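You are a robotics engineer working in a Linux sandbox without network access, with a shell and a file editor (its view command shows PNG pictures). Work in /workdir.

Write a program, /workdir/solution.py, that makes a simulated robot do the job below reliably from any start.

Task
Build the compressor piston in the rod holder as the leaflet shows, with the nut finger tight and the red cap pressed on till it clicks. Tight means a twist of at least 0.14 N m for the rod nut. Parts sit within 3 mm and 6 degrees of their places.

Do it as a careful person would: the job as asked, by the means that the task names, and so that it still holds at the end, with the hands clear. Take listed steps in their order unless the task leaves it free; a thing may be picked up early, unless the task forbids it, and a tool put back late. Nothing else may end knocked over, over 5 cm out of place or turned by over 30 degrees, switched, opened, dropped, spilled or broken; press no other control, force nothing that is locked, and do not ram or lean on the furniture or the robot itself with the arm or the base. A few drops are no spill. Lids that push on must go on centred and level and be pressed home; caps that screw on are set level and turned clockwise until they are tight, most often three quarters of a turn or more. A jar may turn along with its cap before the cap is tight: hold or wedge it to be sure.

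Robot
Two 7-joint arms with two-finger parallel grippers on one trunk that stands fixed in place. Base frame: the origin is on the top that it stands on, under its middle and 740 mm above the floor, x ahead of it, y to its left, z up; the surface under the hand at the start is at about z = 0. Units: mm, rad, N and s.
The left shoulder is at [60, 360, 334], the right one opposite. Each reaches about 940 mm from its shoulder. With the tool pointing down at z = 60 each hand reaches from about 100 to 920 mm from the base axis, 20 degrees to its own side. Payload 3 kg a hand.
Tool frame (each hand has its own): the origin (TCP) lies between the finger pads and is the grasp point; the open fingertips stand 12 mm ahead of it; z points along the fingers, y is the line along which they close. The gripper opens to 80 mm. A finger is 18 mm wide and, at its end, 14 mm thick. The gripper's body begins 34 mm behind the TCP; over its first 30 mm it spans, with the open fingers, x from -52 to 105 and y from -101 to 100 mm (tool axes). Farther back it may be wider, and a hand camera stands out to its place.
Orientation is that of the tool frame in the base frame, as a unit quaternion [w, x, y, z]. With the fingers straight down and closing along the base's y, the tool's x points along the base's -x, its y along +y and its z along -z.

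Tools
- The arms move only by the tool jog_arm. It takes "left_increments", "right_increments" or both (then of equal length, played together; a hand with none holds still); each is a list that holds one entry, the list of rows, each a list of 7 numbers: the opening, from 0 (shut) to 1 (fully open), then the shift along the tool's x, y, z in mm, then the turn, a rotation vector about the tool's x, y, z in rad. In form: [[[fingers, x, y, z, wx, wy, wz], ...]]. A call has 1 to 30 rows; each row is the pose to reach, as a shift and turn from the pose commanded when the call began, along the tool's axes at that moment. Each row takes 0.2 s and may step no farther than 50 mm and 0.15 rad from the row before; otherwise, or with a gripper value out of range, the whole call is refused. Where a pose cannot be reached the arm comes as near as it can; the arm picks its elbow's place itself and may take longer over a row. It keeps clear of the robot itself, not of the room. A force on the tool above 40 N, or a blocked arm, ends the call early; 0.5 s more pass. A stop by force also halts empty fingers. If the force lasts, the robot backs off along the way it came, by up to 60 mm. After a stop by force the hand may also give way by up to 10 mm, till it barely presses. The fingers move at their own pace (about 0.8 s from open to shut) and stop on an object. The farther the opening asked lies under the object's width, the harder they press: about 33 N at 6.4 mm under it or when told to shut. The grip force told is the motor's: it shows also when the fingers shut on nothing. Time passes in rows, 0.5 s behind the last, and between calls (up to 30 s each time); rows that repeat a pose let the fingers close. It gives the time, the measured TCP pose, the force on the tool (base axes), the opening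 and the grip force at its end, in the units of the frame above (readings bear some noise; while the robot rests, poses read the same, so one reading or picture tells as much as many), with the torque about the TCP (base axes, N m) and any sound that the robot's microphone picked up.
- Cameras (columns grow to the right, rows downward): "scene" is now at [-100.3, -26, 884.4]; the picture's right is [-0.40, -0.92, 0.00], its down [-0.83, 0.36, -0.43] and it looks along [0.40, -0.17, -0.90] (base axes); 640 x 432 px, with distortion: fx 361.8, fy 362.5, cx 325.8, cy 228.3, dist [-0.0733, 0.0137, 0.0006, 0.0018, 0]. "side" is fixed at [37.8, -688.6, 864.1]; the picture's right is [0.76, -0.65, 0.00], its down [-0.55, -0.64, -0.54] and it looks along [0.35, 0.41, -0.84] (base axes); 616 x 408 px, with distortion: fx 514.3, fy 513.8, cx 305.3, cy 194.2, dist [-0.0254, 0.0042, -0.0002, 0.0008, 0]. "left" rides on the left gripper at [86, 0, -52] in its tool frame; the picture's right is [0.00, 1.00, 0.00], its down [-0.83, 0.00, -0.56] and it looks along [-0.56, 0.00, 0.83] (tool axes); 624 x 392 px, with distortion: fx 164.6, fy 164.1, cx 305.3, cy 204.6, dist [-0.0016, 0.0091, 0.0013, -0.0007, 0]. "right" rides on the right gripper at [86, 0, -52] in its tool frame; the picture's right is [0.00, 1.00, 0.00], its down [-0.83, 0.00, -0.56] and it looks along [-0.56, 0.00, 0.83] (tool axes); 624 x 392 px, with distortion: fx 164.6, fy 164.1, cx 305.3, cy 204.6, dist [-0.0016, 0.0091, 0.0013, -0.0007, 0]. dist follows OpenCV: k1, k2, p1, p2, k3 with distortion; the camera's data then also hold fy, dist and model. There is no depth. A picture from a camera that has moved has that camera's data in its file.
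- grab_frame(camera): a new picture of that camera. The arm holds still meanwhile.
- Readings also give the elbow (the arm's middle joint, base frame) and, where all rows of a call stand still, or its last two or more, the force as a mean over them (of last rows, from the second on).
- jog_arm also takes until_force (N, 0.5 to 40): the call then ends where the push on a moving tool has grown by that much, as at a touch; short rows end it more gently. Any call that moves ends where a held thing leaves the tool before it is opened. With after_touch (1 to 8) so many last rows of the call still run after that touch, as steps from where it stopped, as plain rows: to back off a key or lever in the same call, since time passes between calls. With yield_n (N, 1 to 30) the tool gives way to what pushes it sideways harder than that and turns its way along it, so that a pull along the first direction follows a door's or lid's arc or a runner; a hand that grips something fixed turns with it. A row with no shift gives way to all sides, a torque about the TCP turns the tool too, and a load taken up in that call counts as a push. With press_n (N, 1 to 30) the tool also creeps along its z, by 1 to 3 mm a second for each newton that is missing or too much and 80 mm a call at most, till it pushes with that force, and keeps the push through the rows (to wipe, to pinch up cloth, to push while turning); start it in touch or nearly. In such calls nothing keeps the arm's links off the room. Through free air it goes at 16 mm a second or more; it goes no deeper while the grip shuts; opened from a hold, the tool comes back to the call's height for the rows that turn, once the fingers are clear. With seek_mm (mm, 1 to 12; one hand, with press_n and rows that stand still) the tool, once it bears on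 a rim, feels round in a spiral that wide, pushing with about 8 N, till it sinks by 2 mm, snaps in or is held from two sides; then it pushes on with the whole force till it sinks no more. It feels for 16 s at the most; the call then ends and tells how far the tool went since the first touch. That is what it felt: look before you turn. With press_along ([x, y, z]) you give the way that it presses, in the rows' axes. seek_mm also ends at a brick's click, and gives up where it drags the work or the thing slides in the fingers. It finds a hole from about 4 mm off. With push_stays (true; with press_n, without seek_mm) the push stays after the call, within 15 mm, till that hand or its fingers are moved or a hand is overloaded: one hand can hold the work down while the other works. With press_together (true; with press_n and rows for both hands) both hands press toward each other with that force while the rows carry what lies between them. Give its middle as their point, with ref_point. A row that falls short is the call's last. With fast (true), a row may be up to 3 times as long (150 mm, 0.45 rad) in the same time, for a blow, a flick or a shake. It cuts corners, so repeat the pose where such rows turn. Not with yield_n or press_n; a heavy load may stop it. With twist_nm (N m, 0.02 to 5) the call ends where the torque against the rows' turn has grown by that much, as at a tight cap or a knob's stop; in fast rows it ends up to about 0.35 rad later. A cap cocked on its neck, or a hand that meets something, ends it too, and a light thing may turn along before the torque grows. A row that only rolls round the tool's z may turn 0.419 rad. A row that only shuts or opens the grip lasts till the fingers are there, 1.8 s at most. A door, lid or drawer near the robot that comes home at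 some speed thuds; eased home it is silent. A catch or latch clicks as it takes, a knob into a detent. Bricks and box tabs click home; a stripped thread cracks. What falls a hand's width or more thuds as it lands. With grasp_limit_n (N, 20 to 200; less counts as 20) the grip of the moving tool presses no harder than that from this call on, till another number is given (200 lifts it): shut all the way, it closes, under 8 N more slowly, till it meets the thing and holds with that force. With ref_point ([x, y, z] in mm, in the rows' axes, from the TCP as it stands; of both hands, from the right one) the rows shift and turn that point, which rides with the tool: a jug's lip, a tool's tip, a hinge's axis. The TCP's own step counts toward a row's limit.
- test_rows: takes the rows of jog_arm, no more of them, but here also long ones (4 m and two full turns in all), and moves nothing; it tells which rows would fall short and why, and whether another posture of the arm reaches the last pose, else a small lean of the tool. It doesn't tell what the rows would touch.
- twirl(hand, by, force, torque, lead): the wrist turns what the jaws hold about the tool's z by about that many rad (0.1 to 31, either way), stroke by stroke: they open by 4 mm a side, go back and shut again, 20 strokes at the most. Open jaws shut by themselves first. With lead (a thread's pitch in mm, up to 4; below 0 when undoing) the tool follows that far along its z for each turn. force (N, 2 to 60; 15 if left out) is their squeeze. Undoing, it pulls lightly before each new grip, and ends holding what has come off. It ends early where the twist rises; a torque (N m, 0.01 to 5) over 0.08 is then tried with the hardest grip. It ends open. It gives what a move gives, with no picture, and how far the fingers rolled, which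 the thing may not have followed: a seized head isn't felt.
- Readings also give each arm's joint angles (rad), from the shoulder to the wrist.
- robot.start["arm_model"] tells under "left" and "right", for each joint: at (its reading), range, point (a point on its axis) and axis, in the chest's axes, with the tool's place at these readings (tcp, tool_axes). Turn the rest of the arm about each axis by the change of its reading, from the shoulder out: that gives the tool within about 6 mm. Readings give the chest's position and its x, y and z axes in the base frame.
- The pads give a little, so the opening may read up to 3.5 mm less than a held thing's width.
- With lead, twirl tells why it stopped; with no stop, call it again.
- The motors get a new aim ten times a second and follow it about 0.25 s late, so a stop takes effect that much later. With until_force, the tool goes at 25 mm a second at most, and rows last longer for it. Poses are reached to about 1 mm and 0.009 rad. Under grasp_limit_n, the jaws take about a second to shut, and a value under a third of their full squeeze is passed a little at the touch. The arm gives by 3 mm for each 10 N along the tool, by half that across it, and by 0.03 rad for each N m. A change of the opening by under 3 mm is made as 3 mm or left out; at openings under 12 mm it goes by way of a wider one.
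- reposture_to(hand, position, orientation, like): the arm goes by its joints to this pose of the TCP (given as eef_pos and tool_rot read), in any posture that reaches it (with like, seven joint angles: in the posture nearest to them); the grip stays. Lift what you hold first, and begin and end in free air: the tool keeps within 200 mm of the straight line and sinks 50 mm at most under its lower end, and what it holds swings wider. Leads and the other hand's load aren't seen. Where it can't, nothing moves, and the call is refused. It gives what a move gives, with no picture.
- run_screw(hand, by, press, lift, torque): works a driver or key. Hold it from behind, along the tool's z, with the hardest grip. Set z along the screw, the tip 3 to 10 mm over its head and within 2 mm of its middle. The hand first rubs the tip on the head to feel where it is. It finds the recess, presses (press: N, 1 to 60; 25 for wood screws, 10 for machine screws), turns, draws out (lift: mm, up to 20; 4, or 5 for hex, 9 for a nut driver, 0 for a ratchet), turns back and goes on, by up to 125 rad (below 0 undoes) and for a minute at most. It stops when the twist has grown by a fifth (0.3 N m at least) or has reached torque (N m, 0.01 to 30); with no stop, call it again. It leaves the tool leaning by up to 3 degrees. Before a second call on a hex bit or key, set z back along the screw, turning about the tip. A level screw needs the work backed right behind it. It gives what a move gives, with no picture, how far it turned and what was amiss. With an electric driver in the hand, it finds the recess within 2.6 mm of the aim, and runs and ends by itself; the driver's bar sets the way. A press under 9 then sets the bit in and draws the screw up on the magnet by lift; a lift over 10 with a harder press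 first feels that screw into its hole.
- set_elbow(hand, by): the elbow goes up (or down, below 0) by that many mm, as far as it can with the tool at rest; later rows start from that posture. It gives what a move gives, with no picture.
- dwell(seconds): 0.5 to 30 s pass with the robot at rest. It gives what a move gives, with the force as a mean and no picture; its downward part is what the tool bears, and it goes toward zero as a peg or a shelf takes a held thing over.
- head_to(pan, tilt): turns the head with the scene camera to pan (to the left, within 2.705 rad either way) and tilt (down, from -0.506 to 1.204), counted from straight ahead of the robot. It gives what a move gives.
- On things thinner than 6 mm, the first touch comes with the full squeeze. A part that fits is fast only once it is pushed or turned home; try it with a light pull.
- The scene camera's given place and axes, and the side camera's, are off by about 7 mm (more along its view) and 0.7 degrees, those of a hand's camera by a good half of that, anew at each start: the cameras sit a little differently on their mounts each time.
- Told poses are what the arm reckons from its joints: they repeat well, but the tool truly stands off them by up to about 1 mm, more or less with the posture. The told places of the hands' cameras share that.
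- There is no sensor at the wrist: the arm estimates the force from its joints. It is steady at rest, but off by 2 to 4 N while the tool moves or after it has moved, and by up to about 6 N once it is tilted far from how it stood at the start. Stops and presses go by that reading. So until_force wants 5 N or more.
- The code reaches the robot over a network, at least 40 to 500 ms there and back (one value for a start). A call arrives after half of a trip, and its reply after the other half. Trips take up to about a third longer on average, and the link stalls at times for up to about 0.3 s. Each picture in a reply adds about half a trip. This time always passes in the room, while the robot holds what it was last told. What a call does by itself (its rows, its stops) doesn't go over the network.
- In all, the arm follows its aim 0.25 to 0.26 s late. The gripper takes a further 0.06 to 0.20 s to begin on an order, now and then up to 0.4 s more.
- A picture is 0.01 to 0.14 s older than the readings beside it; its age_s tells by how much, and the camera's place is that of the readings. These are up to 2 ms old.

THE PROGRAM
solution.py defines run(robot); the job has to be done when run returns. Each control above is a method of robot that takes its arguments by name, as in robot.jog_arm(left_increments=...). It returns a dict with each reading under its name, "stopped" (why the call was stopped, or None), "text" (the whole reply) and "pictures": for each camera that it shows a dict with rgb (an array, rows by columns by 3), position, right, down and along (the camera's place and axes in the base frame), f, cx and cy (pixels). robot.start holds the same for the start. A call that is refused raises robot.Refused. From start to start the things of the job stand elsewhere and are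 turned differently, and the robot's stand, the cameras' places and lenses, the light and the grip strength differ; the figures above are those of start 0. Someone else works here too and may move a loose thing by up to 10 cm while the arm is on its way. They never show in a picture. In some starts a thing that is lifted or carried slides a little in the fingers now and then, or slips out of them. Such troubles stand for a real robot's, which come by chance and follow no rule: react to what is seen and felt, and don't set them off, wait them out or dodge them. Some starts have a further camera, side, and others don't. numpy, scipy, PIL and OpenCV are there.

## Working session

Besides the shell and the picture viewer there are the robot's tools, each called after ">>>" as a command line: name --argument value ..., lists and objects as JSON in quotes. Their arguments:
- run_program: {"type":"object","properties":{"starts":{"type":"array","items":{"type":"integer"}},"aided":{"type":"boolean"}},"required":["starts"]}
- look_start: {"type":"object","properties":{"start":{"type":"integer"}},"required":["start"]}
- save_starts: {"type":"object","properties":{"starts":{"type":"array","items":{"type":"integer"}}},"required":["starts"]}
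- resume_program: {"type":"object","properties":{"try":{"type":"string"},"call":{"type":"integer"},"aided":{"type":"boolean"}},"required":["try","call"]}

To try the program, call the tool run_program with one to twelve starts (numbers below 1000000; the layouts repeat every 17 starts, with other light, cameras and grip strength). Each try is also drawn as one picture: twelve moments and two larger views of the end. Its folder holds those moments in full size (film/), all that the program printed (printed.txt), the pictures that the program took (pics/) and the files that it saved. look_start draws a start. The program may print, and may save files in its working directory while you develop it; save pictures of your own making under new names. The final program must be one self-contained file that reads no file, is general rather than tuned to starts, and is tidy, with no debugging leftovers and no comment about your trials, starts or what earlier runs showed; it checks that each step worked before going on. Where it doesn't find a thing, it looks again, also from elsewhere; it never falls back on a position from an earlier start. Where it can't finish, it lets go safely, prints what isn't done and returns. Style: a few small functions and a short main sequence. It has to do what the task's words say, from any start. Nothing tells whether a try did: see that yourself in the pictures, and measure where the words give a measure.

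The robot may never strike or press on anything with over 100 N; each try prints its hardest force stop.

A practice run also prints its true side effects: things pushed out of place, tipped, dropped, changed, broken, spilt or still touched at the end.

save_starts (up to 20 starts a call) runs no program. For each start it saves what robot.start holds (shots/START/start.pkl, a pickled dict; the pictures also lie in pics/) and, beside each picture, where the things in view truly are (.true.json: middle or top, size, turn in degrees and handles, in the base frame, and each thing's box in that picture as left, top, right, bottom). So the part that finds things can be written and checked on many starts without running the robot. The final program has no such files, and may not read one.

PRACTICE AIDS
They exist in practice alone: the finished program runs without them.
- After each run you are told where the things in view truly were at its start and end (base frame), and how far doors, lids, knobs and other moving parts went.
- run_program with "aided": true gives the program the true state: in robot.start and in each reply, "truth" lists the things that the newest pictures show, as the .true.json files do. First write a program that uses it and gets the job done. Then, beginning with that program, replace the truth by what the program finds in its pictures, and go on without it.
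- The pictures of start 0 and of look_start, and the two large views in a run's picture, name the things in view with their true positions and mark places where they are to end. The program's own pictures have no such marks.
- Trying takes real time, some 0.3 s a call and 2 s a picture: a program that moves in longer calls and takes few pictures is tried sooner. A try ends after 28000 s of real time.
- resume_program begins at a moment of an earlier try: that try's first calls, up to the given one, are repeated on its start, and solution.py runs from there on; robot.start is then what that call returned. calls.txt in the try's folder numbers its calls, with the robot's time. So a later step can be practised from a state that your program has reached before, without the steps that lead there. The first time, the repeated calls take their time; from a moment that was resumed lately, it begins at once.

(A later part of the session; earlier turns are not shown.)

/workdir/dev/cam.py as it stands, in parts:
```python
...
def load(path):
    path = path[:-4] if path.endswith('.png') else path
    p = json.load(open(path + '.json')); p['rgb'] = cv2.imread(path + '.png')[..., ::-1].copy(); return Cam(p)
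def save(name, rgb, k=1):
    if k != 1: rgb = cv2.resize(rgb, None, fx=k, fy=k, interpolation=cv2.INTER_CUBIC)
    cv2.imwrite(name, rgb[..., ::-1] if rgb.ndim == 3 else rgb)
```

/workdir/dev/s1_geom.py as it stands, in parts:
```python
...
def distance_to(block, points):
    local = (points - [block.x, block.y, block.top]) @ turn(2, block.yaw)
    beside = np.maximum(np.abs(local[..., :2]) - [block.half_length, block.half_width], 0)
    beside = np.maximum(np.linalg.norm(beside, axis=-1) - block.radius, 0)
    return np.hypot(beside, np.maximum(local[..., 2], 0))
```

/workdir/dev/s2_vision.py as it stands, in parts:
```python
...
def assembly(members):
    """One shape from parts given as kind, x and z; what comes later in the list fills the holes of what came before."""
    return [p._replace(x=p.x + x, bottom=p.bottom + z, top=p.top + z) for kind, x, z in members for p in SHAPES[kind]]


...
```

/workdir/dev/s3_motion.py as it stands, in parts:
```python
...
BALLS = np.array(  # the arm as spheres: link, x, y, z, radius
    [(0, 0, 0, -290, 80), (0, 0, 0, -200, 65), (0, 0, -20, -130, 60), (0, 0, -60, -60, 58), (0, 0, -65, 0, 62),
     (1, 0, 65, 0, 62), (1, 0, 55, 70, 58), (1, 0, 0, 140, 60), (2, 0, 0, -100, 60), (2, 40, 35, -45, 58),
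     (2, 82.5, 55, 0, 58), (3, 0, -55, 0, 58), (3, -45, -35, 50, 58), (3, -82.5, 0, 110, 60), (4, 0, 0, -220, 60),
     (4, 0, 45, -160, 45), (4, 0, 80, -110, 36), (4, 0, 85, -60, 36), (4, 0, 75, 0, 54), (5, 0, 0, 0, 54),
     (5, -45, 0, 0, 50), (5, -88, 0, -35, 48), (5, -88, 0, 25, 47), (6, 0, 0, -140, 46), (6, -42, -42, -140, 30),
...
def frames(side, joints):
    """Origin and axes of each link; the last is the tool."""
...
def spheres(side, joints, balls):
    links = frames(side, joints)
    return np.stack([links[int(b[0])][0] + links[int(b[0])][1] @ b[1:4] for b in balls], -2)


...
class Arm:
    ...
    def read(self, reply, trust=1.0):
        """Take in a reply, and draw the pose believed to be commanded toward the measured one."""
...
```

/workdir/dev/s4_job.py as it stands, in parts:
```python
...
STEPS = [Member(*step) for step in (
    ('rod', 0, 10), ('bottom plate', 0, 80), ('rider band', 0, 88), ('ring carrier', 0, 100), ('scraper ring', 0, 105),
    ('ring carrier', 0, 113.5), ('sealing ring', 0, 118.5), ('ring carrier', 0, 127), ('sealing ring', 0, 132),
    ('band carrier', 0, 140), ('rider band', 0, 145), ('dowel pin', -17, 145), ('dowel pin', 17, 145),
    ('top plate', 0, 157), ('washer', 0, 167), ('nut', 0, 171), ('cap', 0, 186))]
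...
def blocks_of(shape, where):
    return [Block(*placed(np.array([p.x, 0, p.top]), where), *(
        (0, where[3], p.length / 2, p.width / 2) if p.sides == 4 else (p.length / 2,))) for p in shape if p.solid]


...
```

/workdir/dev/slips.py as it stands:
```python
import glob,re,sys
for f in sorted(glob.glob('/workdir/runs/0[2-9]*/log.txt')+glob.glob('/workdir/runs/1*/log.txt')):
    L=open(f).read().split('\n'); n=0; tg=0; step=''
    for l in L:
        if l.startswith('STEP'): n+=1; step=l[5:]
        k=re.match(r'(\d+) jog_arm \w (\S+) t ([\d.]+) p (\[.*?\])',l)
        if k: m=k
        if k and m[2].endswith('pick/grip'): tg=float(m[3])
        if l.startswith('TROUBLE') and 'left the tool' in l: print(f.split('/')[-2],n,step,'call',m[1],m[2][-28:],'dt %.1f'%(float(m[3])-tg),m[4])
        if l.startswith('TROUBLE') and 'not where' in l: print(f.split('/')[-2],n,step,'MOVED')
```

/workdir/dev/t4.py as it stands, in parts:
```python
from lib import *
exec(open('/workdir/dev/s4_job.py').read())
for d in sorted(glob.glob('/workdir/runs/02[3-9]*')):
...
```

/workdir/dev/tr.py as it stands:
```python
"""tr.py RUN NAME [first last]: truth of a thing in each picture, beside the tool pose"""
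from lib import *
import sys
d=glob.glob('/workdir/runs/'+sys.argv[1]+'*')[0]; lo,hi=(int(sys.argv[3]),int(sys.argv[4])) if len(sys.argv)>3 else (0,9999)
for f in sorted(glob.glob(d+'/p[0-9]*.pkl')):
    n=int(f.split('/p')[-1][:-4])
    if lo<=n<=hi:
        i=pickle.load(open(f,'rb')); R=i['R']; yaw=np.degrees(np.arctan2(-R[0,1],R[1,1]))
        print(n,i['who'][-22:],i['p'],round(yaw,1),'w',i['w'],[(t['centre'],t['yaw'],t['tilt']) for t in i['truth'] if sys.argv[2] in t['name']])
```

```bash
cd /workdir; sed -n '/STEP washer/,/STEP cap/p' runs/030_start88/log.txt | cut -c1-260 | sed 's/build_in\///; s/deliver\///; s/jog_arm //' | grep -v "^  " | cut -c1-230; dev/py dev/tr.py 030_start88 "top plate" 380 490
```

```text
STEP washer 0 167
410 l pick/reach_for/approach/go t 724.5 p [529.4, 237.2, 75.3] w 39.9 F [-0.1, 0.5, -0.9] q [0.12, 0.44, 0.06, 2.18, 0.33, 0.91, 0.44]  
411 PIC pick/spot/look
412 l pick/go t 725.6 p [529.3, 237.2, 75.5] w 39.9 F [-0.1, 0.4, -1.0] q [0.12, 0.43, 0.06, 2.18, 0.33, 0.91, 0.44]  
413 l pick/go t 728.1 p [528.9, 237.4, 33.7] w 39.9 F [-0.6, 1.2, -0.9] q [0.12, 0.53, 0.06, 2.16, 0.34, 0.83, 0.42] {'until_force': 10} 
414 PIC pick/spot/look
415 l pick/go t 729.2 p [528.9, 237.4, 33.9] w 39.9 F [-0.6, 1.2, -0.9] q [0.12, 0.53, 0.06, 2.16, 0.34, 0.83, 0.42]  
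416 l pick/grip t 730.2 p [528.9, 237.4, 33.8] w 22.4 F [-0.6, 1.2, -1.0] q [0.12, 0.53, 0.06, 2.16, 0.34, 0.83, 0.42]  
417 l pick/go t 732.0 p [529.0, 236.5, 75.6] w 22.4 F [-0.6, 1.0, -0.7] q [0.12, 0.44, 0.06, 2.17, 0.33, 0.92, 0.44]  
418 l place/approach/leave/go t 733.9 p [529.6, 237.7, 254.8] w 22.4 F [-0.5, 1.9, -0.8] q [0.1, 0.11, 0.05, 2.11, 0.29, 1.3, 0.55]  
420 l place/approach/go t 736.7 p [426.8, 201.7, 230.9] w 22.4 F [-0.8, 1.1, -0.7] q [0.22, -0.04, 0.17, 2.35, 0.06, 1.28, 0.09]  
421 PIC place/aim/look
422 l place/lower/go t 738.8 p [360.4, 220.1, 217.6] w 22.4 F [0.0, 0.1, 1.4] q [0.23, -0.21, 0.17, 2.58, 0.1, 1.22, 0.08]  
423 l place/lower/touch_down t 742.0 p [359.3, 219.7, 205.2] w 22.4 F [0.8, 2.2, 1.2] q [0.23, -0.19, 0.18, 2.6, 0.1, 1.18, 0.08] {'until_force': 8} 
424 l place/lower/touch_down t 745.0 p [359.7, 219.3, 182.8] w 22.4 F [0.5, 0.9, 2.4] q [0.23, -0.14, 0.18, 2.61, 0.09, 1.12, 0.08] {'until_force': 8} 
425 l place/let_go/grip t 746.2 p [359.7, 219.3, 182.7] w 40.2 F [0.6, 0.8, 1.9] q [0.23, -0.14, 0.18, 2.61, 0.09, 1.12, 0.08]  
426 l place/let_go/leave/rise/go t 747.3 p [359.4, 219.6, 255.0] w 40.2 F [-0.7, 0.6, 0.8] q [0.23, -0.28, 0.17, 2.54, 0.1, 1.33, 0.07]  
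428 l is_seated/approach/go t 749.7 p [361.2, 219.1, 255.1] w 16.4 F [0.6, 0.1, 2.4] q [0.22, -0.09, 0.16, 2.36, 0.09, 1.58, 0.09]  
429 l is_seated/touch_down t 753.2 p [361.3, 220.1, 189.4] w 16.4 F [0.3, 1.7, 1.9] q [0.22, 0.03, 0.17, 2.42, 0.08, 1.4, 0.09] {'until_force': 8} 
430 l is_seated/touch_down t 755.5 p [362.4, 219.5, 186.3] w 16.4 F [-0.5, 2.2, 2.9] q [0.22, 0.05, 0.17, 2.41, 0.08, 1.4, 0.08] {'until_force': 8} 
431 l is_seated/leave/rise/go t 756.6 p [361.2, 219.4, 254.7] w 16.4 F [-0.5, 1.6, 0.4] q [0.22, -0.08, 0.16, 2.36, 0.09, 1.58, 0.08]  
STEP nut 0 171
433 l pick/reach_for/approach/go t 760.5 p [393.0, 136.5, 59.1] w 36.4 F [0.2, 0.7, 2.6] q [0.33, 0.35, 0.24, 2.39, -0.08, 0.86, 0.12]  
434 PIC pick/spot/look
435 l pick/go t 762.3 p [392.1, 135.3, 59.4] w 36.4 F [-1.3, -5.6, 1.2] q [0.39, 0.35, 0.25, 2.4, -0.33, 0.86, -0.08]  
436 l pick/go t 764.7 p [392.4, 135.0, 18.1] w 36.4 F [0.8, -6.1, 5.9] q [0.41, 0.47, 0.22, 2.36, -0.38, 0.8, -0.04] {'until_force': 10} 
437 PIC pick/spot/look
438 l pick/go t 765.9 p [392.7, 135.4, 18.0] w 36.4 F [1.0, -7.0, 6.0] q [0.41, 0.47, 0.21, 2.36, -0.38, 0.8, -0.03]  
439 l pick/grip t 766.8 p [392.4, 135.3, 18.1] w 18.2 F [1.2, -7.1, 5.9] q [0.41, 0.47, 0.22, 2.37, -0.38, 0.8, -0.03]  
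440 l pick/go t 768.6 p [392.6, 136.9, 56.5] w 18.2 F [3.1, -7.8, -1.7] q [0.37, 0.36, 0.25, 2.4, -0.32, 0.86, -0.1]  
441 l place/approach/leave/go t 770.6 p [392.8, 142.7, 254.5] w 18.2 F [-0.1, 0.5, 1.2] q [0.33, -0.11, 0.3, 2.36, -0.11, 1.3, -0.3]  heard: thud
443 l place/approach/go t 772.9 p [419.7, 189.7, 230.6] w 18.2 F [0.2, 0.0, 0.6] q [0.24, -0.05, 0.22, 2.36, -0.01, 1.27, -0.07]  
444 PIC place/aim/look
445 l place/lower/go t 775.0 p [359.4, 222.1, 218.1] w 18.2 F [-0.2, 1.9, 0.9] q [0.24, -0.22, 0.21, 2.59, 0.01, 1.22, -0.1]  
446 l place/lower/touch_down t 779.4 p [360.3, 219.9, 199.8] w 18.2 F [0.7, 1.1, 0.9] q [0.24, -0.18, 0.22, 2.6, 0.0, 1.16, -0.09] {'until_force': 8} 
447 l place/let_go/grip t 780.3 p [360.2, 219.9, 199.7] w 36.0 F [0.7, 1.0, 0.3] q [0.24, -0.18, 0.22, 2.6, 0.0, 1.16, -0.09]  
448 l place/let_go/leave/rise/go t 781.6 p [359.4, 219.0, 254.9] w 36.0 F [1.2, 1.7, 1.0] q [0.24, -0.28, 0.21, 2.54, 0.01, 1.33, -0.1]  
450 l tighten/approach/go t 783.9 p [360.6, 219.3, 225.1] w 36.0 F [0.3, -0.4, 0.6] q [0.28, -0.52, 0.17, 2.88, 0.12, 0.78, -0.18]  
451 l tighten/go t 785.8 p [360.7, 219.9, 196.8] w 36.0 F [0.8, 1.1, -1.1] q [0.28, -0.44, 0.18, 2.91, 0.12, 0.67, -0.18] {'until_force': 10} 
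452 twirl l tighten t 849.1 p [360.2, 219.2, 190.7] w 29.7 F [0.6, 0.5, 1.2] q [1.19, -0.59, -0.89, 2.88, -0.65, 0.77, -3.64] {'by': 20.0, 'lead': 1.75, 'torque': 0.25} fingers rolled: 19.722 | strokes: 7
453 twirl l tighten t 908.6 p [361.1, 221.2, 185.6] w 29.7 F [-0.6, 1.1, -0.3] q [1.22, -0.58, -0.93, 2.88, -0.67, 0.77, -3.64] {'by': 20.0, 'lead': 1.75, 'torque': 0.25} fingers rolled: 15.708 | strokes: 6
454 twirl l tighten t 931.8 p [361.3, 220.6, 184.8] w 29.7 F [1.0, 0.8, 0.6] q [0.87, -0.44, -0.52, 2.91, -0.34, 0.65, -2.14] {'by': 7.54, 'lead': 1.75, 'torque': 0.25} fingers rolled: 2.356 | strokes: 3 | stopped: the twist at th
455 l tighten/let_go/grip t 932.8 p [361.3, 220.6, 184.7] w 35.7 F [1.0, 0.9, 0.7] q [0.87, -0.44, -0.52, 2.91, -0.34, 0.65, -2.14]  
456 l tighten/let_go/leave/rise/go t 934.0 p [361.6, 221.0, 254.7] w 35.7 F [-1.3, 0.0, -1.0] q [0.85, -0.63, -0.45, 2.83, -0.32, 0.92, -2.13]  
458 l is_seated/approach/go t 937.5 p [361.0, 220.1, 354.9] w 14.7 F [0.2, 1.3, 3.0] q [0.52, -0.56, 0.08, 2.54, -0.28, 1.4, -0.88]  
459 l is_seated/approach/go t 940.7 p [361.8, 219.4, 255.0] w 14.7 F [1.2, 1.1, 2.0] q [0.31, -0.08, 0.15, 2.36, -0.04, 1.58, -0.05]  
460 l is_seated/touch_down t 943.9 p [361.0, 218.9, 201.2] w 14.7 F [-0.3, 1.4, 1.3] q [0.31, 0.02, 0.15, 2.4, -0.04, 1.44, -0.04] {'until_force': 8} 
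461 l is_seated/touch_down t 945.8 p [362.1, 219.1, 198.3] w 14.7 F [0.8, 0.5, 2.4] q [0.31, 0.02, 0.15, 2.4, -0.04, 1.44, -0.04] {'until_force': 8} 
462 l is_seated/leave/rise/go t 947.0 p [361.1, 220.0, 254.9] w 14.7 F [-0.8, 1.3, 0.1] q [0.31, -0.09, 0.15, 2.36, -0.03, 1.58, -0.06]  
STEP cap 0 186
385 deliver/pick/spot/look [461.8 513.5  59.8] 104.8 w 69.6 [([463.0, 513.0, 5.0], -80.0, 0)]
388 deliver/pick/spot/look [464.3 513.6  17.6] 104.9 w 69.6 [([463.0, 513.0, 5.0], -80.0, 0)]
397 deliver/place/aim/look [352.  291.3 231.7] 96.7 w 52.8 [([352.0, 290.0, 221.0], -89.0, 0)]
411 deliver/pick/spot/look [529.4 237.2  75.3] 30.0 w 39.9 [([360.0, 220.0, 162.0], -92.0, 0)]
414 deliver/pick/spot/look [528.9 237.4  33.7] 30.0 w 39.9 [([360.0, 220.0, 162.0], -92.0, 0)]
421 deliver/place/aim/look [426.8 201.7 230.9] -14.7 w 22.4 [([360.0, 220.0, 162.0], -92.0, 0)]
434 deliver/pick/spot/look [393.  136.5  59.1] -30.0 w 36.4 [([360.0, 220.0, 162.0], -92.0, 0)]
437 deliver/pick/spot/look [392.4 135.   18.1] -56.4 w 36.4 [([360.0, 223.0, 163.0], -76.0, 1)]
444 deliver/place/aim/look [419.7 189.7 230.6] -30.2 w 18.2 [([354.0, 430.0, 13.0], 77.0, 162)]
468 deliver/pick/spot/look [429.9 111.1  58.7] -135.0 w 35.7 [([354.0, 430.0, 13.0], 77.0, 162)]
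471 deliver/pick/spot/look [429.4 112.   17. ] -135.0 w 35.7 [([354.0, 430.0, 13.0], 77.0, 162)]
478 deliver/place/aim/look [397.9 155.4 232. ] -59.8 w 17.8 [([354.0, 430.0, 13.0], 77.0, 162)]
```

```bash
cd /workdir; sed -i "s#runs/0\[2-9\]\*/log.txt#runs/0[2-9]*/log.txt#" dev/slips.py; python dev/slips.py | grep -v 029_ | awk '{k=$1" "$2" "$3" "$NF; if (k!=p) print; p=k}' | cut -c1-130; ls -d runs/02[0-8]* runs/030* | wc -l
```

```text
023_start52 12 dowel pin 145 MOVED
024_start51 4 ring carrier 100 MOVED
024_start53 11 rider band 145 call 272 pick/go dt 1.6 [206.1, -77.8, 54.7]
024_start54 4 ring carrier 100 call 108 place/approach/leave/go dt 3.7 [201.4, 545.9, 202.8]
024_start54 13 dowel pin 145 call 346 place/approach/go dt 7.1 [478.0, 144.4, 254.1]
025_start56 8 ring carrier 0 127 MOVED
025_start57 6 ring carrier 0 113.5 call 135 pick/go dt 1.8 [232.9, 570.3, 64.2]
025_start58 17 cap 0 186 call 395 place/go dt 51.6 [397.0, 156.7, 223.4]
025_start59 8 ring carrier 0 127 MOVED
028_start61 6 ring carrier 0 113.5 call 194 build_in/deliver/pick/go dt 1.6 [233.5, 334.6, 64.3]
028_start63 10 band carrier 0 140 call 333 build_in/deliver/pick/go dt 2.0 [319.5, 374.9, 65.7]
028_start69 9 sealing ring 0 132 call 283 in/deliver/place/approach/go dt 7.6 [429.2, 201.8, 232.4]
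030_start101 2 bottom plate 0 80 MOVED
030_start60 2 bottom plate 0 80 call 102 build_in/deliver/pick/go dt 1.6 [283.5, 252.9, 65.8]
030_start60 14 top plate 0 157 call 457 iver/place/approach/leave/go dt 4.1 [330.7, 431.2, 341.8]
030_start60 14 top plate 0 157 MOVED
030_start85 1 rod 0 10 call 75 in/deliver/place/approach/go dt 6.1 [377.3, -175.0, 241.0]
030_start88 4 ring carrier 0 100 MOVED
030_start90 3 rider band 0 88 MOVED
030_start94 6 ring carrier 0 113.5 call 241 in/deliver/place/approach/go dt 7.1 [428.6, 200.2, 250.1]
030_start94 6 ring carrier 0 113.5 call 298 in/deliver/place/approach/go dt 8.7 [429.2, 200.9, 250.7]
030_start94 6 ring carrier 0 113.5 MOVED
030_start97 2 bottom plate 0 80 call 120 k/set_down/approach/leave/go dt 3.4 [261.9, 251.9, 184.4]
030_start97 4 ring carrier 0 100 call 242 in/deliver/place/approach/go dt 6.5 [432.5, 461.0, 255.1]
030_start97 8 ring carrier 0 127 call 364 build_in/deliver/pick/go dt 1.4 [185.7, 432.0, 55.9]
030_start99 8 ring carrier 0 127 call 281 iver/place/approach/leave/go dt 3.7 [215.0, 49.4, 221.9]
030_start99 11 rider band 0 145 call 377 iver/place/approach/leave/go dt 2.4 [222.3, -479.5, 59.4]
030_start99 13 dowel pin 17 145 call 453 in/deliver/place/approach/go dt 6.5 [471.8, -76.4, 267.3]
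46
```

```bash
cd /workdir; for r in 030_start99 030_start85 030_start60 030_start94; do echo $r; grep -nE "PIC|TROUBLE|STEP" runs/$r/log.txt | tail -32 | head -22 | cut -c1-70 | sed 's/^[0-9]*://; s/build_in.deliver.//; s/view.look//; s/ PIC//' | tr '\n' ';'; echo; done
```

```text
030_start99
548 pick/spot/look;TROUBLE it is not between the fingers;560 pick/claim/overview/;563 pick/claim/overview/;566 pick/claim/overview/;569 pick/spot/look;572 pick/spot/look;TROUBLE it is not between the fingers;584 pick/claim/overview/;587 pick/claim/overview/;590 pick/claim/overview/;593 pick/spot/look;596 pick/spot/look;TROUBLE it is not between the fingers;608 pick/claim/overview/;611 pick/claim/overview/;614 pick/claim/overview/;617 pick/spot/look;620 pick/spot/look;TROUBLE it is not between the fingers;632 pick/claim/overview/;635 pick/claim/overview/;
030_start85
166 pick/spot/look;TROUBLE it is not between the fingers;177 pick/claim/overview/;180 pick/claim/overview/;183 pick/claim/overview/;186 pick/spot/look;189 pick/spot/look;TROUBLE it is not between the fingers;200 pick/claim/overview/;203 pick/claim/overview/;206 pick/claim/overview/;209 pick/spot/look;212 pick/spot/look;TROUBLE it is not between the fingers;223 pick/claim/overview/;226 pick/claim/overview/;229 pick/claim/overview/;232 pick/spot/look;235 pick/spot/look;TROUBLE it is not between the fingers;246 pick/claim/overview/;249 pick/claim/overview/;
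030_start60
645 pick/claim/overview/;TROUBLE it is nowhere to be seen;654 pick/claim/overview/;657 pick/claim/overview/;660 pick/claim/overview/;663 pick/claim/overview/;666 pick/claim/overview/;669 pick/claim/overview/;672 pick/claim/overview/;675 pick/claim/overview/;678 pick/claim/overview/;TROUBLE it is nowhere to be seen;687 pick/claim/overview/;690 pick/claim/overview/;693 pick/claim/overview/;696 pick/claim/overview/;699 pick/claim/overview/;702 pick/claim/overview/;705 pick/claim/overview/;708 pick/claim/overview/;711 pick/claim/overview/;TROUBLE it is nowhere to be seen;
030_start94
394 pick/claim/overview/;397 pick/claim/overview/;400 pick/claim/overview/;403 pick/spot/look;TROUBLE it is not where it was;413 pick/claim/overview/;416 pick/claim/overview/;419 pick/claim/overview/;422 pick/claim/overview/;425 pick/claim/overview/;428 pick/claim/overview/;431 pick/spot/look;434 pick/spot/look;TROUBLE it is not where it was;444 pick/claim/overview/;447 pick/claim/overview/;450 pick/claim/overview/;453 pick/claim/overview/;456 pick/claim/overview/;459 pick/claim/overview/;462 pick/claim/overview/;465 pick/claim/overview/;
```

```bash
cd /workdir; cat > dev/shw.py <<'E'
"""shw.py RUN:n RUN:n ...: pictures side by side (upright)"""
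from lib import *
import sys
from PIL import Image
ims=[]
for a in sys.argv[1:]:
    r,n=a.split(':'); d=glob.glob('/workdir/runs/'+r+'*')[0]
    ims.append(pickle.load(open(d+'/p%03d.pkl'%int(n),'rb'))['pic']['rgb'][::-1,::-1])
rows=[np.hstack(ims[k:k+2]+[np.zeros_like(ims[0])]*(2-len(ims[k:k+2]))) for k in range(0,len(ims),2)]
Image.fromarray(np.vstack(rows)).save('/workdir/v/shw.png')
E
dev/py dev/shw.py 030_start99:560 030_start99:563 030_start85:180 030_start60:657 030_start94:416 030_start94:431
```

```text
(no output)
```

View /workdir/v/shw.png

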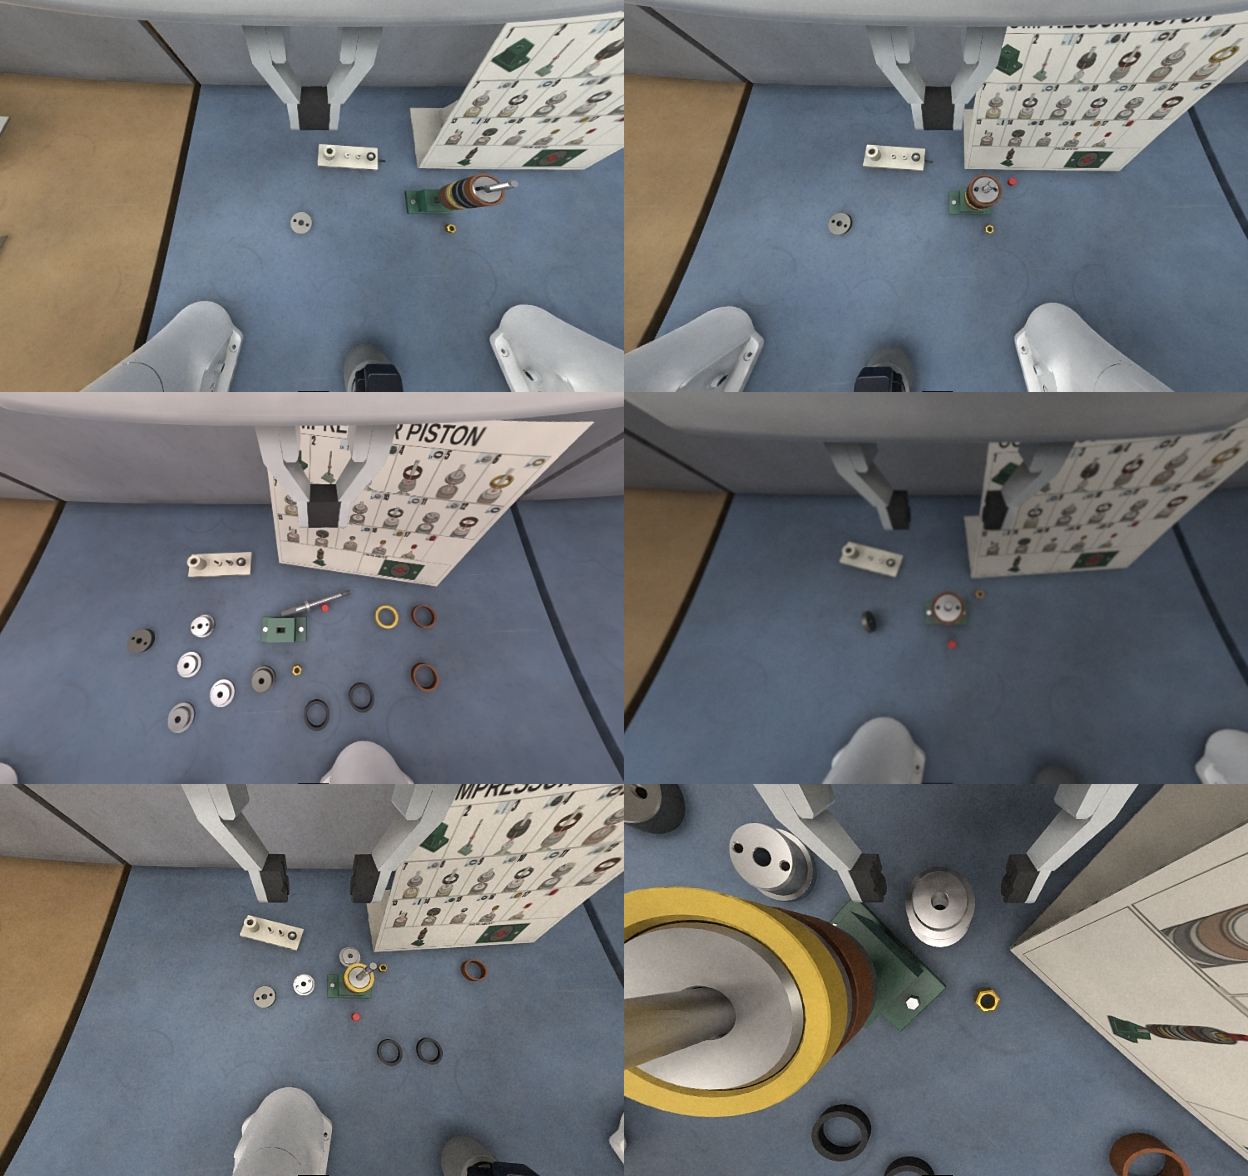

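```bash
cd /workdir; for r in 92 93; do grep -B3 -A3 "TROUBLE.*blocked" runs/030_start$r/log.txt | cut -c1-250 | sed 's/build_in\///; s/deliver\///; s/jog_arm //; s/stopped in row.*//'; echo; done; grep -B4 -A1 "TROUBLE.*changed by" runs/030_start97/log.txt | cut -c1-220| sed 's/build_in\///; s/deliver\///; s/jog_arm //; s/stopped in row.*//'; grep -B8 -A1 "TROUBLE.*not between" runs/030_start93/log.txt | cut -c1-220| sed 's/build_in\///; s/deliver\///; s/jog_arm //; s/stopped in row.*//'; grep -c blocked runs/0[23]*/log.txt | grep -v ":0"
```

```text
  spot dowel pin [465.03, 280.1, 10.0, -1.89, 0.0] 0.45 0.26
336 l pick/go t 692.4 p [463.5, 277.0, 77.1] w 19.9 F [-1.1, 1.7, 1.2] q [-0.08, 0.19, 0.25, 2.68, -0.18, 0.29, 1.38]  
337 l pick/go t 695.2 p [466.5, 276.7, 40.2] w 19.9 F [-1.2, 1.3, 0.3] q [-0.0, 0.32, 0.15, 2.64, -0.28, 0.18, 1.46] {'until_force': 10} the left forearm leant on something, up to 39 N | hardest press of base, trunk or arm so
TROUBLE the arm stopped: 
338 l recover/let_go/grip t 696.5 p [466.6, 276.7, 40.2] w 19.9 F [-1.3, 1.3, 0.5] q [-0.0, 0.32, 0.15, 2.64, -0.28, 0.18, 1.46]  the left forearm leant on something, up to 7 N | hardest press of base, trunk or arm so far: 37 N
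339 l recover/let_go/leave/go t 698.7 p [463.5, 277.1, 254.5] w 19.9 F [-0.3, 0.3, -0.1] q [-0.07, -0.31, 0.28, 2.61, 0.11, 0.84, 1.18]  the left forearm leant on something, up to 7 N | hardest press of base, trunk or arm so far: 37 
341 l pick/claim/overview/view/approach/go t 702.9 p [363.3, 495.9, 351.3] w 19.9 F [0.2, 1.2, -0.1] q [-0.1, -0.48, -0.22, 2.45, -0.2, 1.51, -0.23]  hardest press of base, trunk or arm so far: 37 N

  spot dowel pin [466.04, 309.44, 10.0, -1.67, 0.0] 0.56 0.25
329 l pick/go t 589.7 p [464.6, 313.4, 77.6] w 20.1 F [0.0, -0.4, 1.1] q [0.22, 0.17, -0.09, 2.69, 0.06, 0.28, -1.23]  
330 l pick/go t 592.2 p [468.8, 312.7, 40.1] w 20.1 F [0.2, -1.5, -0.2] q [0.18, 0.31, -0.05, 2.66, 0.09, 0.16, -1.26] {'until_force': 10} the left forearm leant on something, up to 51 N | hardest press of base, trunk or arm 
TROUBLE the arm stopped: 
331 l recover/let_go/grip t 593.1 p [468.5, 312.9, 39.3] w 20.1 F [0.5, -1.0, 0.1] q [0.18, 0.31, -0.04, 2.66, 0.1, 0.18, -1.26]  the left forearm leant on something, up to 8 N | hardest press of base, trunk or arm so far: 51 N
332 l recover/let_go/leave/go t 595.1 p [464.9, 312.2, 255.0] w 20.1 F [-0.1, -0.3, 0.1] q [0.2, -0.32, -0.08, 2.63, -0.03, 0.83, -1.17]  hardest press of base, trunk or arm so far: 51 N
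334 l pick/claim/overview/view/approach/go t 599.1 p [363.1, 499.4, 352.0] w 20.1 F [-0.4, 0.2, 1.9] q [-0.24, -0.47, -0.11, 2.45, -0.16, 1.5, -0.29]  hardest press of base, trunk or arm so far: 51 N
--
  spot dowel pin [466.62, 308.63, 10.0, -1.67, 0.0] 0.58 1.0
367 l pick/go t 643.3 p [466.4, 312.7, 77.0] w 20.1 F [0.7, -0.3, 0.4] q [0.21, 0.18, -0.08, 2.69, 0.05, 0.28, -1.48]  hardest press of base, trunk or arm so far: 51 N
368 l pick/go t 645.9 p [471.5, 311.9, 39.8] w 20.1 F [-0.2, -1.2, 0.9] q [0.18, 0.31, -0.04, 2.65, 0.08, 0.17, -1.51] {'until_force': 10} the left forearm leant on something, up to 46 N | hardest press of base, trunk or arm 
TROUBLE the arm stopped: 
369 l recover/let_go/grip t 646.8 p [471.1, 311.7, 39.6] w 20.1 F [0.0, -1.2, 2.0] q [0.17, 0.31, -0.03, 2.65, 0.08, 0.18, -1.52]  the left forearm leant on something, up to 13 N | hardest press of base, trunk or arm so far: 51 N
370 l recover/let_go/leave/go t 649.2 p [465.7, 312.4, 354.9] w 20.1 F [0.3, -0.7, 0.0] q [0.18, -0.44, -0.06, 2.46, -0.02, 1.12, -1.43]  hardest press of base, trunk or arm so far: 51 N
372 l pick/claim/overview/view/approach/go t 653.3 p [443.1, 359.9, 351.5] w 20.1 F [2.0, 0.1, 1.8] q [-0.11, -0.29, 0.1, 2.29, 0.02, 1.5, -0.02]  hardest press of base, trunk or arm so far: 51 N

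525 PIC pick/spot/look
  spot top plate [313.6, 494.3, 0.0, 2.05, 0.0] 0.46 0.5
526 l pick/go t 997.2 p [314.3, 495.3, 58.8] w 70.4 F [-2.0, 1.2, -0.5] q [-0.52, 0.24, -0.15, 2.64, 0.54, 0.96, 0.15]  
527 l pick/go t 999.6 p [314.4, 495.6, 25.2] w 70.4 F [-5.1, 0.0, -1.4] q [-0.52, 0.36, -0.13, 2.61, 0.6, 0.89, 0.09] {'until_force': 10} 
TROUBLE the arm stopped: 
528 l recover/let_go/grip t 1000.7 p [314.4, 495.7, 25.2] w 70.4 F [-4.8, -0.1, -1.7] q [-0.52, 0.36, -0.13, 2.61, 0.6, 0.89, 0.09]  
  spot dowel pin [469.66, 339.01, 10.0, -1.67, 0.0] 0.5 0.53
383 l pick/go t 665.3 p [466.3, 341.1, 77.1] w 20.1 F [-0.2, -0.5, 0.8] q [-0.03, 0.17, 0.06, 2.69, -0.05, 0.28, -0.7]  hardest press of base, trunk or arm so far: 51 N
384 l pick/go t 667.7 p [467.3, 341.6, 35.5] w 20.1 F [0.8, -0.2, -0.5] q [-0.01, 0.32, 0.04, 2.66, -0.08, 0.16, -0.68] {'until_force': 10} hardest press of base, trunk or arm so far: 51 N
385 PIC pick/spot/look
  spot dowel pin [469.54, 338.97, 10.0, -1.67, 0.0] 0.37 0.13
386 l pick/go t 668.8 p [467.3, 341.6, 35.7] w 20.1 F [0.8, -0.2, -0.7] q [-0.01, 0.32, 0.04, 2.66, -0.08, 0.17, -0.68]  hardest press of base, trunk or arm so far: 51 N
387 l pick/grip t 669.8 p [467.3, 341.7, 35.6] w 0.0 F [1.0, -0.3, -0.7] q [-0.01, 0.32, 0.04, 2.66, -0.08, 0.17, -0.68]  hardest press of base, trunk or arm so far: 51 N
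  width 0.0
TROUBLE it is not between the fingers
388 l recover/let_go/grip t 670.7 p [467.2, 341.6, 35.6] w 20.1 F [0.8, -0.3, -0.9] q [0.0, 0.32, 0.03, 2.67, -0.09, 0.15, -0.67]  hardest press of base, trunk or arm so far: 51 N
runs/030_start92/log.txt:1
runs/030_start93/log.txt:2
```

```bash
cd /workdir; cat > /tmp/a.py <<'E'
from lib import *
note=lambda *a:None
exec(open('/workdir/dev/s4_job.py').read())
def rep(side,q,n,hy=220):
    st=np.array([360,hy,0,-np.pi/2,0]); B=blocks_of(assembly(STEPS[:n]),st)
    c=spheres(side,np.array(q),BALLS); d=np.array([distance_to(b,c)-BALLS[:,4] for b in B]); k=np.argsort(d.min(0))[:3]
    print(frames(side,np.array(q))[-1][0],[(BALLS[i].astype(int).tolist(),c[i].round().tolist(),round(d[:,i].min(),1),round(B[d[:,i].argmin()].top)) for i in k])
rep('left',[-0.0, 0.32, 0.15, 2.64, -0.28, 0.18, 1.46],11)
rep('left',[0.18, 0.31, -0.05, 2.66, 0.09, 0.16, -1.26],11)
rep('left',[0.18, 0.31, -0.04, 2.65, 0.08, 0.17, -1.51],11)
rep('left',[-0.01, 0.32, 0.04, 2.66, -0.08, 0.16, -0.68],11)
rep('left',[0.41, 0.47, 0.22, 2.36, -0.38, 0.8, -0.04],15)
rep('left',[0.33, 0.35, 0.24, 2.39, -0.08, 0.86, 0.12],15)
E
dev/py /tmp/a.py; grep -h "hardest press" runs/0[23]*/log.txt | grep -o "the [a-z]* [a-z ]* leant on [a-z ]*" | sort | uniq -c; grep -l "leant" runs/0[23]*/log.txt;  sed -n '/STEP dowel pin -17/,/STEP top/p' runs/030_start93/log.txt | grep -vE "^[0-9]+ |loose" | cut -c1-100; dev/py dev/tr.py 030_start93 "dowel" 320 420; dev/py dev/shw.py 030_start97:525 030_start93:385
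```

```text
[467.51 273.74  40.37] [([6, 92, 0, -64, 21], [420.0, 194.0, 104.0], np.float64(16.6), 113), ([6, 14, 54, -92, 24], [413.0, 289.0, 132.0], np.float64(34.7), 140), ([6, 14, 81, -92, 24], [389.0, 302.0, 131.0], np.float64(35.5), 140)]
[469.73 314.85  39.75] [([6, -14, -81, -92, 24], [394.0, 280.0, 131.0], np.float64(17.1), 140), ([6, 0, -81, -56, 26], [391.0, 294.0, 95.0], np.float64(25.8), 100), ([6, -42, -42, -140, 30], [439.0, 263.0, 179.0], np.float64(35.7), 157)]
[472.67 308.83  41.16] [([6, -14, -81, -92, 24], [391.0, 295.0, 132.0], np.float64(29.3), 140), ([6, -42, -42, -140, 30], [429.0, 267.0, 181.0], np.float64(30.5), 157), ([6, 0, -81, -56, 26], [391.0, 309.0, 96.0], np.float64(40.4), 100)]
[468.77 340.5   35.57] [([6, 0, -81, -56, 26], [411.0, 283.0, 91.0], np.float64(27.5), 100), ([6, -14, -81, -92, 24], [421.0, 273.0, 127.0], np.float64(29.1), 140), ([6, 14, -81, -92, 24], [401.0, 293.0, 127.0], np.float64(32.1), 140)]
[391.3  131.41  18.24] [([6, 92, 0, -64, 21], [362.0, 176.0, 117.0], np.float64(-5.1), 126), ([5, 0, 0, 0, 54], [395.0, 117.0, 243.0], np.float64(57.7), 167), ([4, 0, 75, 0, 54], [456.0, 159.0, 245.0], np.float64(62.6), 167)]
[393.92 135.62  60.88] [([6, 92, 0, -64, 21], [346.0, 163.0, 158.0], np.float64(9.8), 157), ([6, 0, 54, -56, 26], [442.0, 170.0, 112.0], np.float64(41.7), 113), ([6, 0, 81, -56, 26], [455.0, 194.0, 112.0], np.float64(44.7), 113)]
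     11 the left forearm leant on something
runs/025_start58/log.txt
runs/030_start92/log.txt
runs/030_start93/log.txt
STEP dowel pin -17 145
  spot dowel pin [466.04, 309.44, 10.0, -1.67, 0.0] 0.56 0.25
TROUBLE the arm stopped: stopped in row 6 (left hand): the arm was blocked (forearm on something out
  spot dowel pin [468.96, 339.53, 10.0, -1.67, 0.0] 0.51 0.25
  spot dowel pin [468.9, 339.72, 10.0, -1.67, 0.0] 0.45 0.2
  width 5.1
  goal [-0.03, -0.73, 0.0, 0.06, 0.0] 0.48
  lower [0.0, 0.0, 0.0] [-0.3, -0.83, 0.4] stopped in row 20 (left hand): the force on the tool chan
  pat 1.1 stopped in row 7 (left hand): the force on the tool changed by as much as was asked; the c
STEP dowel pin 17 145
  spot dowel pin [466.62, 308.63, 10.0, -1.67, 0.0] 0.58 1.0
TROUBLE the arm stopped: stopped in row 6 (left hand): the arm was blocked (forearm on something out
  spot dowel pin [469.66, 339.01, 10.0, -1.67, 0.0] 0.5 0.53
  spot dowel pin [469.54, 338.97, 10.0, -1.67, 0.0] 0.37 0.13
  width 0.0
TROUBLE it is not between the fingers
  spot dowel pin [466.95, 308.76, 10.0, -1.67, 0.0] 0.6 0.53
  spot dowel pin [466.75, 309.06, 10.0, -1.67, 0.0] 0.48 0.36
  width 4.8
  goal [-0.04, 0.59, 0.0, 0.02, 0.0] 0.7
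  lower [0.0, 0.0, 0.0] [1.08, -0.85, 0.2] stopped in row 20 (left hand): the force on the tool chan
  pat 1.0 stopped in row 7 (left hand): the force on the tool changed by as much as was asked; the c
STEP top plate 0 157
328 deliver/pick/spot/look [464.1 313.3  77.6] -75.0 w 20.1 [([470.0, 339.0, 21.0], -96.0, 0), ([467.0, 309.0, 21.0], -96.0, 0)]
335 aim/overview/view/look [363.1 499.4 352. ] -0.1 w 20.1 [([467.0, 309.0, 21.0], -96.0, 0)]
338 aim/overview/view/look [362.6 290.3 351.1] -0.1 w 20.1 [([467.0, 309.0, 21.0], -96.0, 0)]
341 aim/overview/view/look [363.7  79.9 351.5] -0.1 w 20.1 [([467.0, 309.0, 21.0], -96.0, 0)]
344 deliver/pick/spot/look [466.3 342.8  77. ] -60.0 w 20.1 [([470.0, 339.0, 21.0], -96.0, 0), ([467.0, 309.0, 21.0], -96.0, 0)]
347 deliver/pick/spot/look [466.7 342.9  35.8] -60.0 w 20.1 [([470.0, 339.0, 21.0], -96.0, 0), ([467.0, 309.0, 21.0], -96.0, 0)]
354 deliver/place/aim/look [352.  206.  240.6] -103.6 w 5.1 [([351.0, 201.0, 225.0], -139.0, 1), ([467.0, 309.0, 21.0], -96.0, 0)]
366 deliver/pick/spot/look [465.1 314.2  78. ] -89.8 w 20.1 [([467.0, 309.0, 21.0], -96.0, 0)]
373 aim/overview/view/look [443.1 359.9 351.5] -0.2 w 20.1 [([359.0, 236.0, 156.0], -140.0, 0), ([467.0, 309.0, 21.0], -96.0, 0)]
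376 aim/overview/view/look [443.1 150.  351.2] -0.1 w 20.1 [([467.0, 309.0, 21.0], -96.0, 0)]
379 aim/overview/view/look [442.8 -60.1 351.3] -0.1 w 20.1 [([467.0, 309.0, 21.0], -96.0, 0)]
382 deliver/pick/spot/look [466.4 341.1  77.2] -45.0 w 20.1 [([467.0, 309.0, 21.0], -96.0, 0)]
385 deliver/pick/spot/look [467.3 341.6  35.5] -45.0 w 20.1 [([467.0, 309.0, 21.0], -96.0, 0)]
392 aim/overview/view/look [401.9 430.3 351.7] 0.2 w 20.1 [([359.0, 236.0, 156.0], -140.0, 0), ([467.0, 309.0, 21.0], -96.0, 0)]
395 aim/overview/view/look [402.3 220.2 351.3] 0.2 w 20.1 [([467.0, 309.0, 21.0], -96.0, 0)]
398 aim/overview/view/look [402.5  10.3 352. ] 0.2 w 20.1 [([467.0, 309.0, 21.0], -96.0, 0)]
401 deliver/pick/spot/look [466.3 312.4  77.2] -74.8 w 20.1 [([467.0, 309.0, 21.0], -96.0, 0)]
404 deliver/pick/spot/look [466.2 311.6  35.5] -75.3 w 20.1 [([467.0, 309.0, 21.0], -96.0, 0)]
412 deliver/place/aim/look [366.3 233.7 240.4] 78.9 w 4.8 [([367.0, 237.0, 226.0], 58.0, 0)]
```

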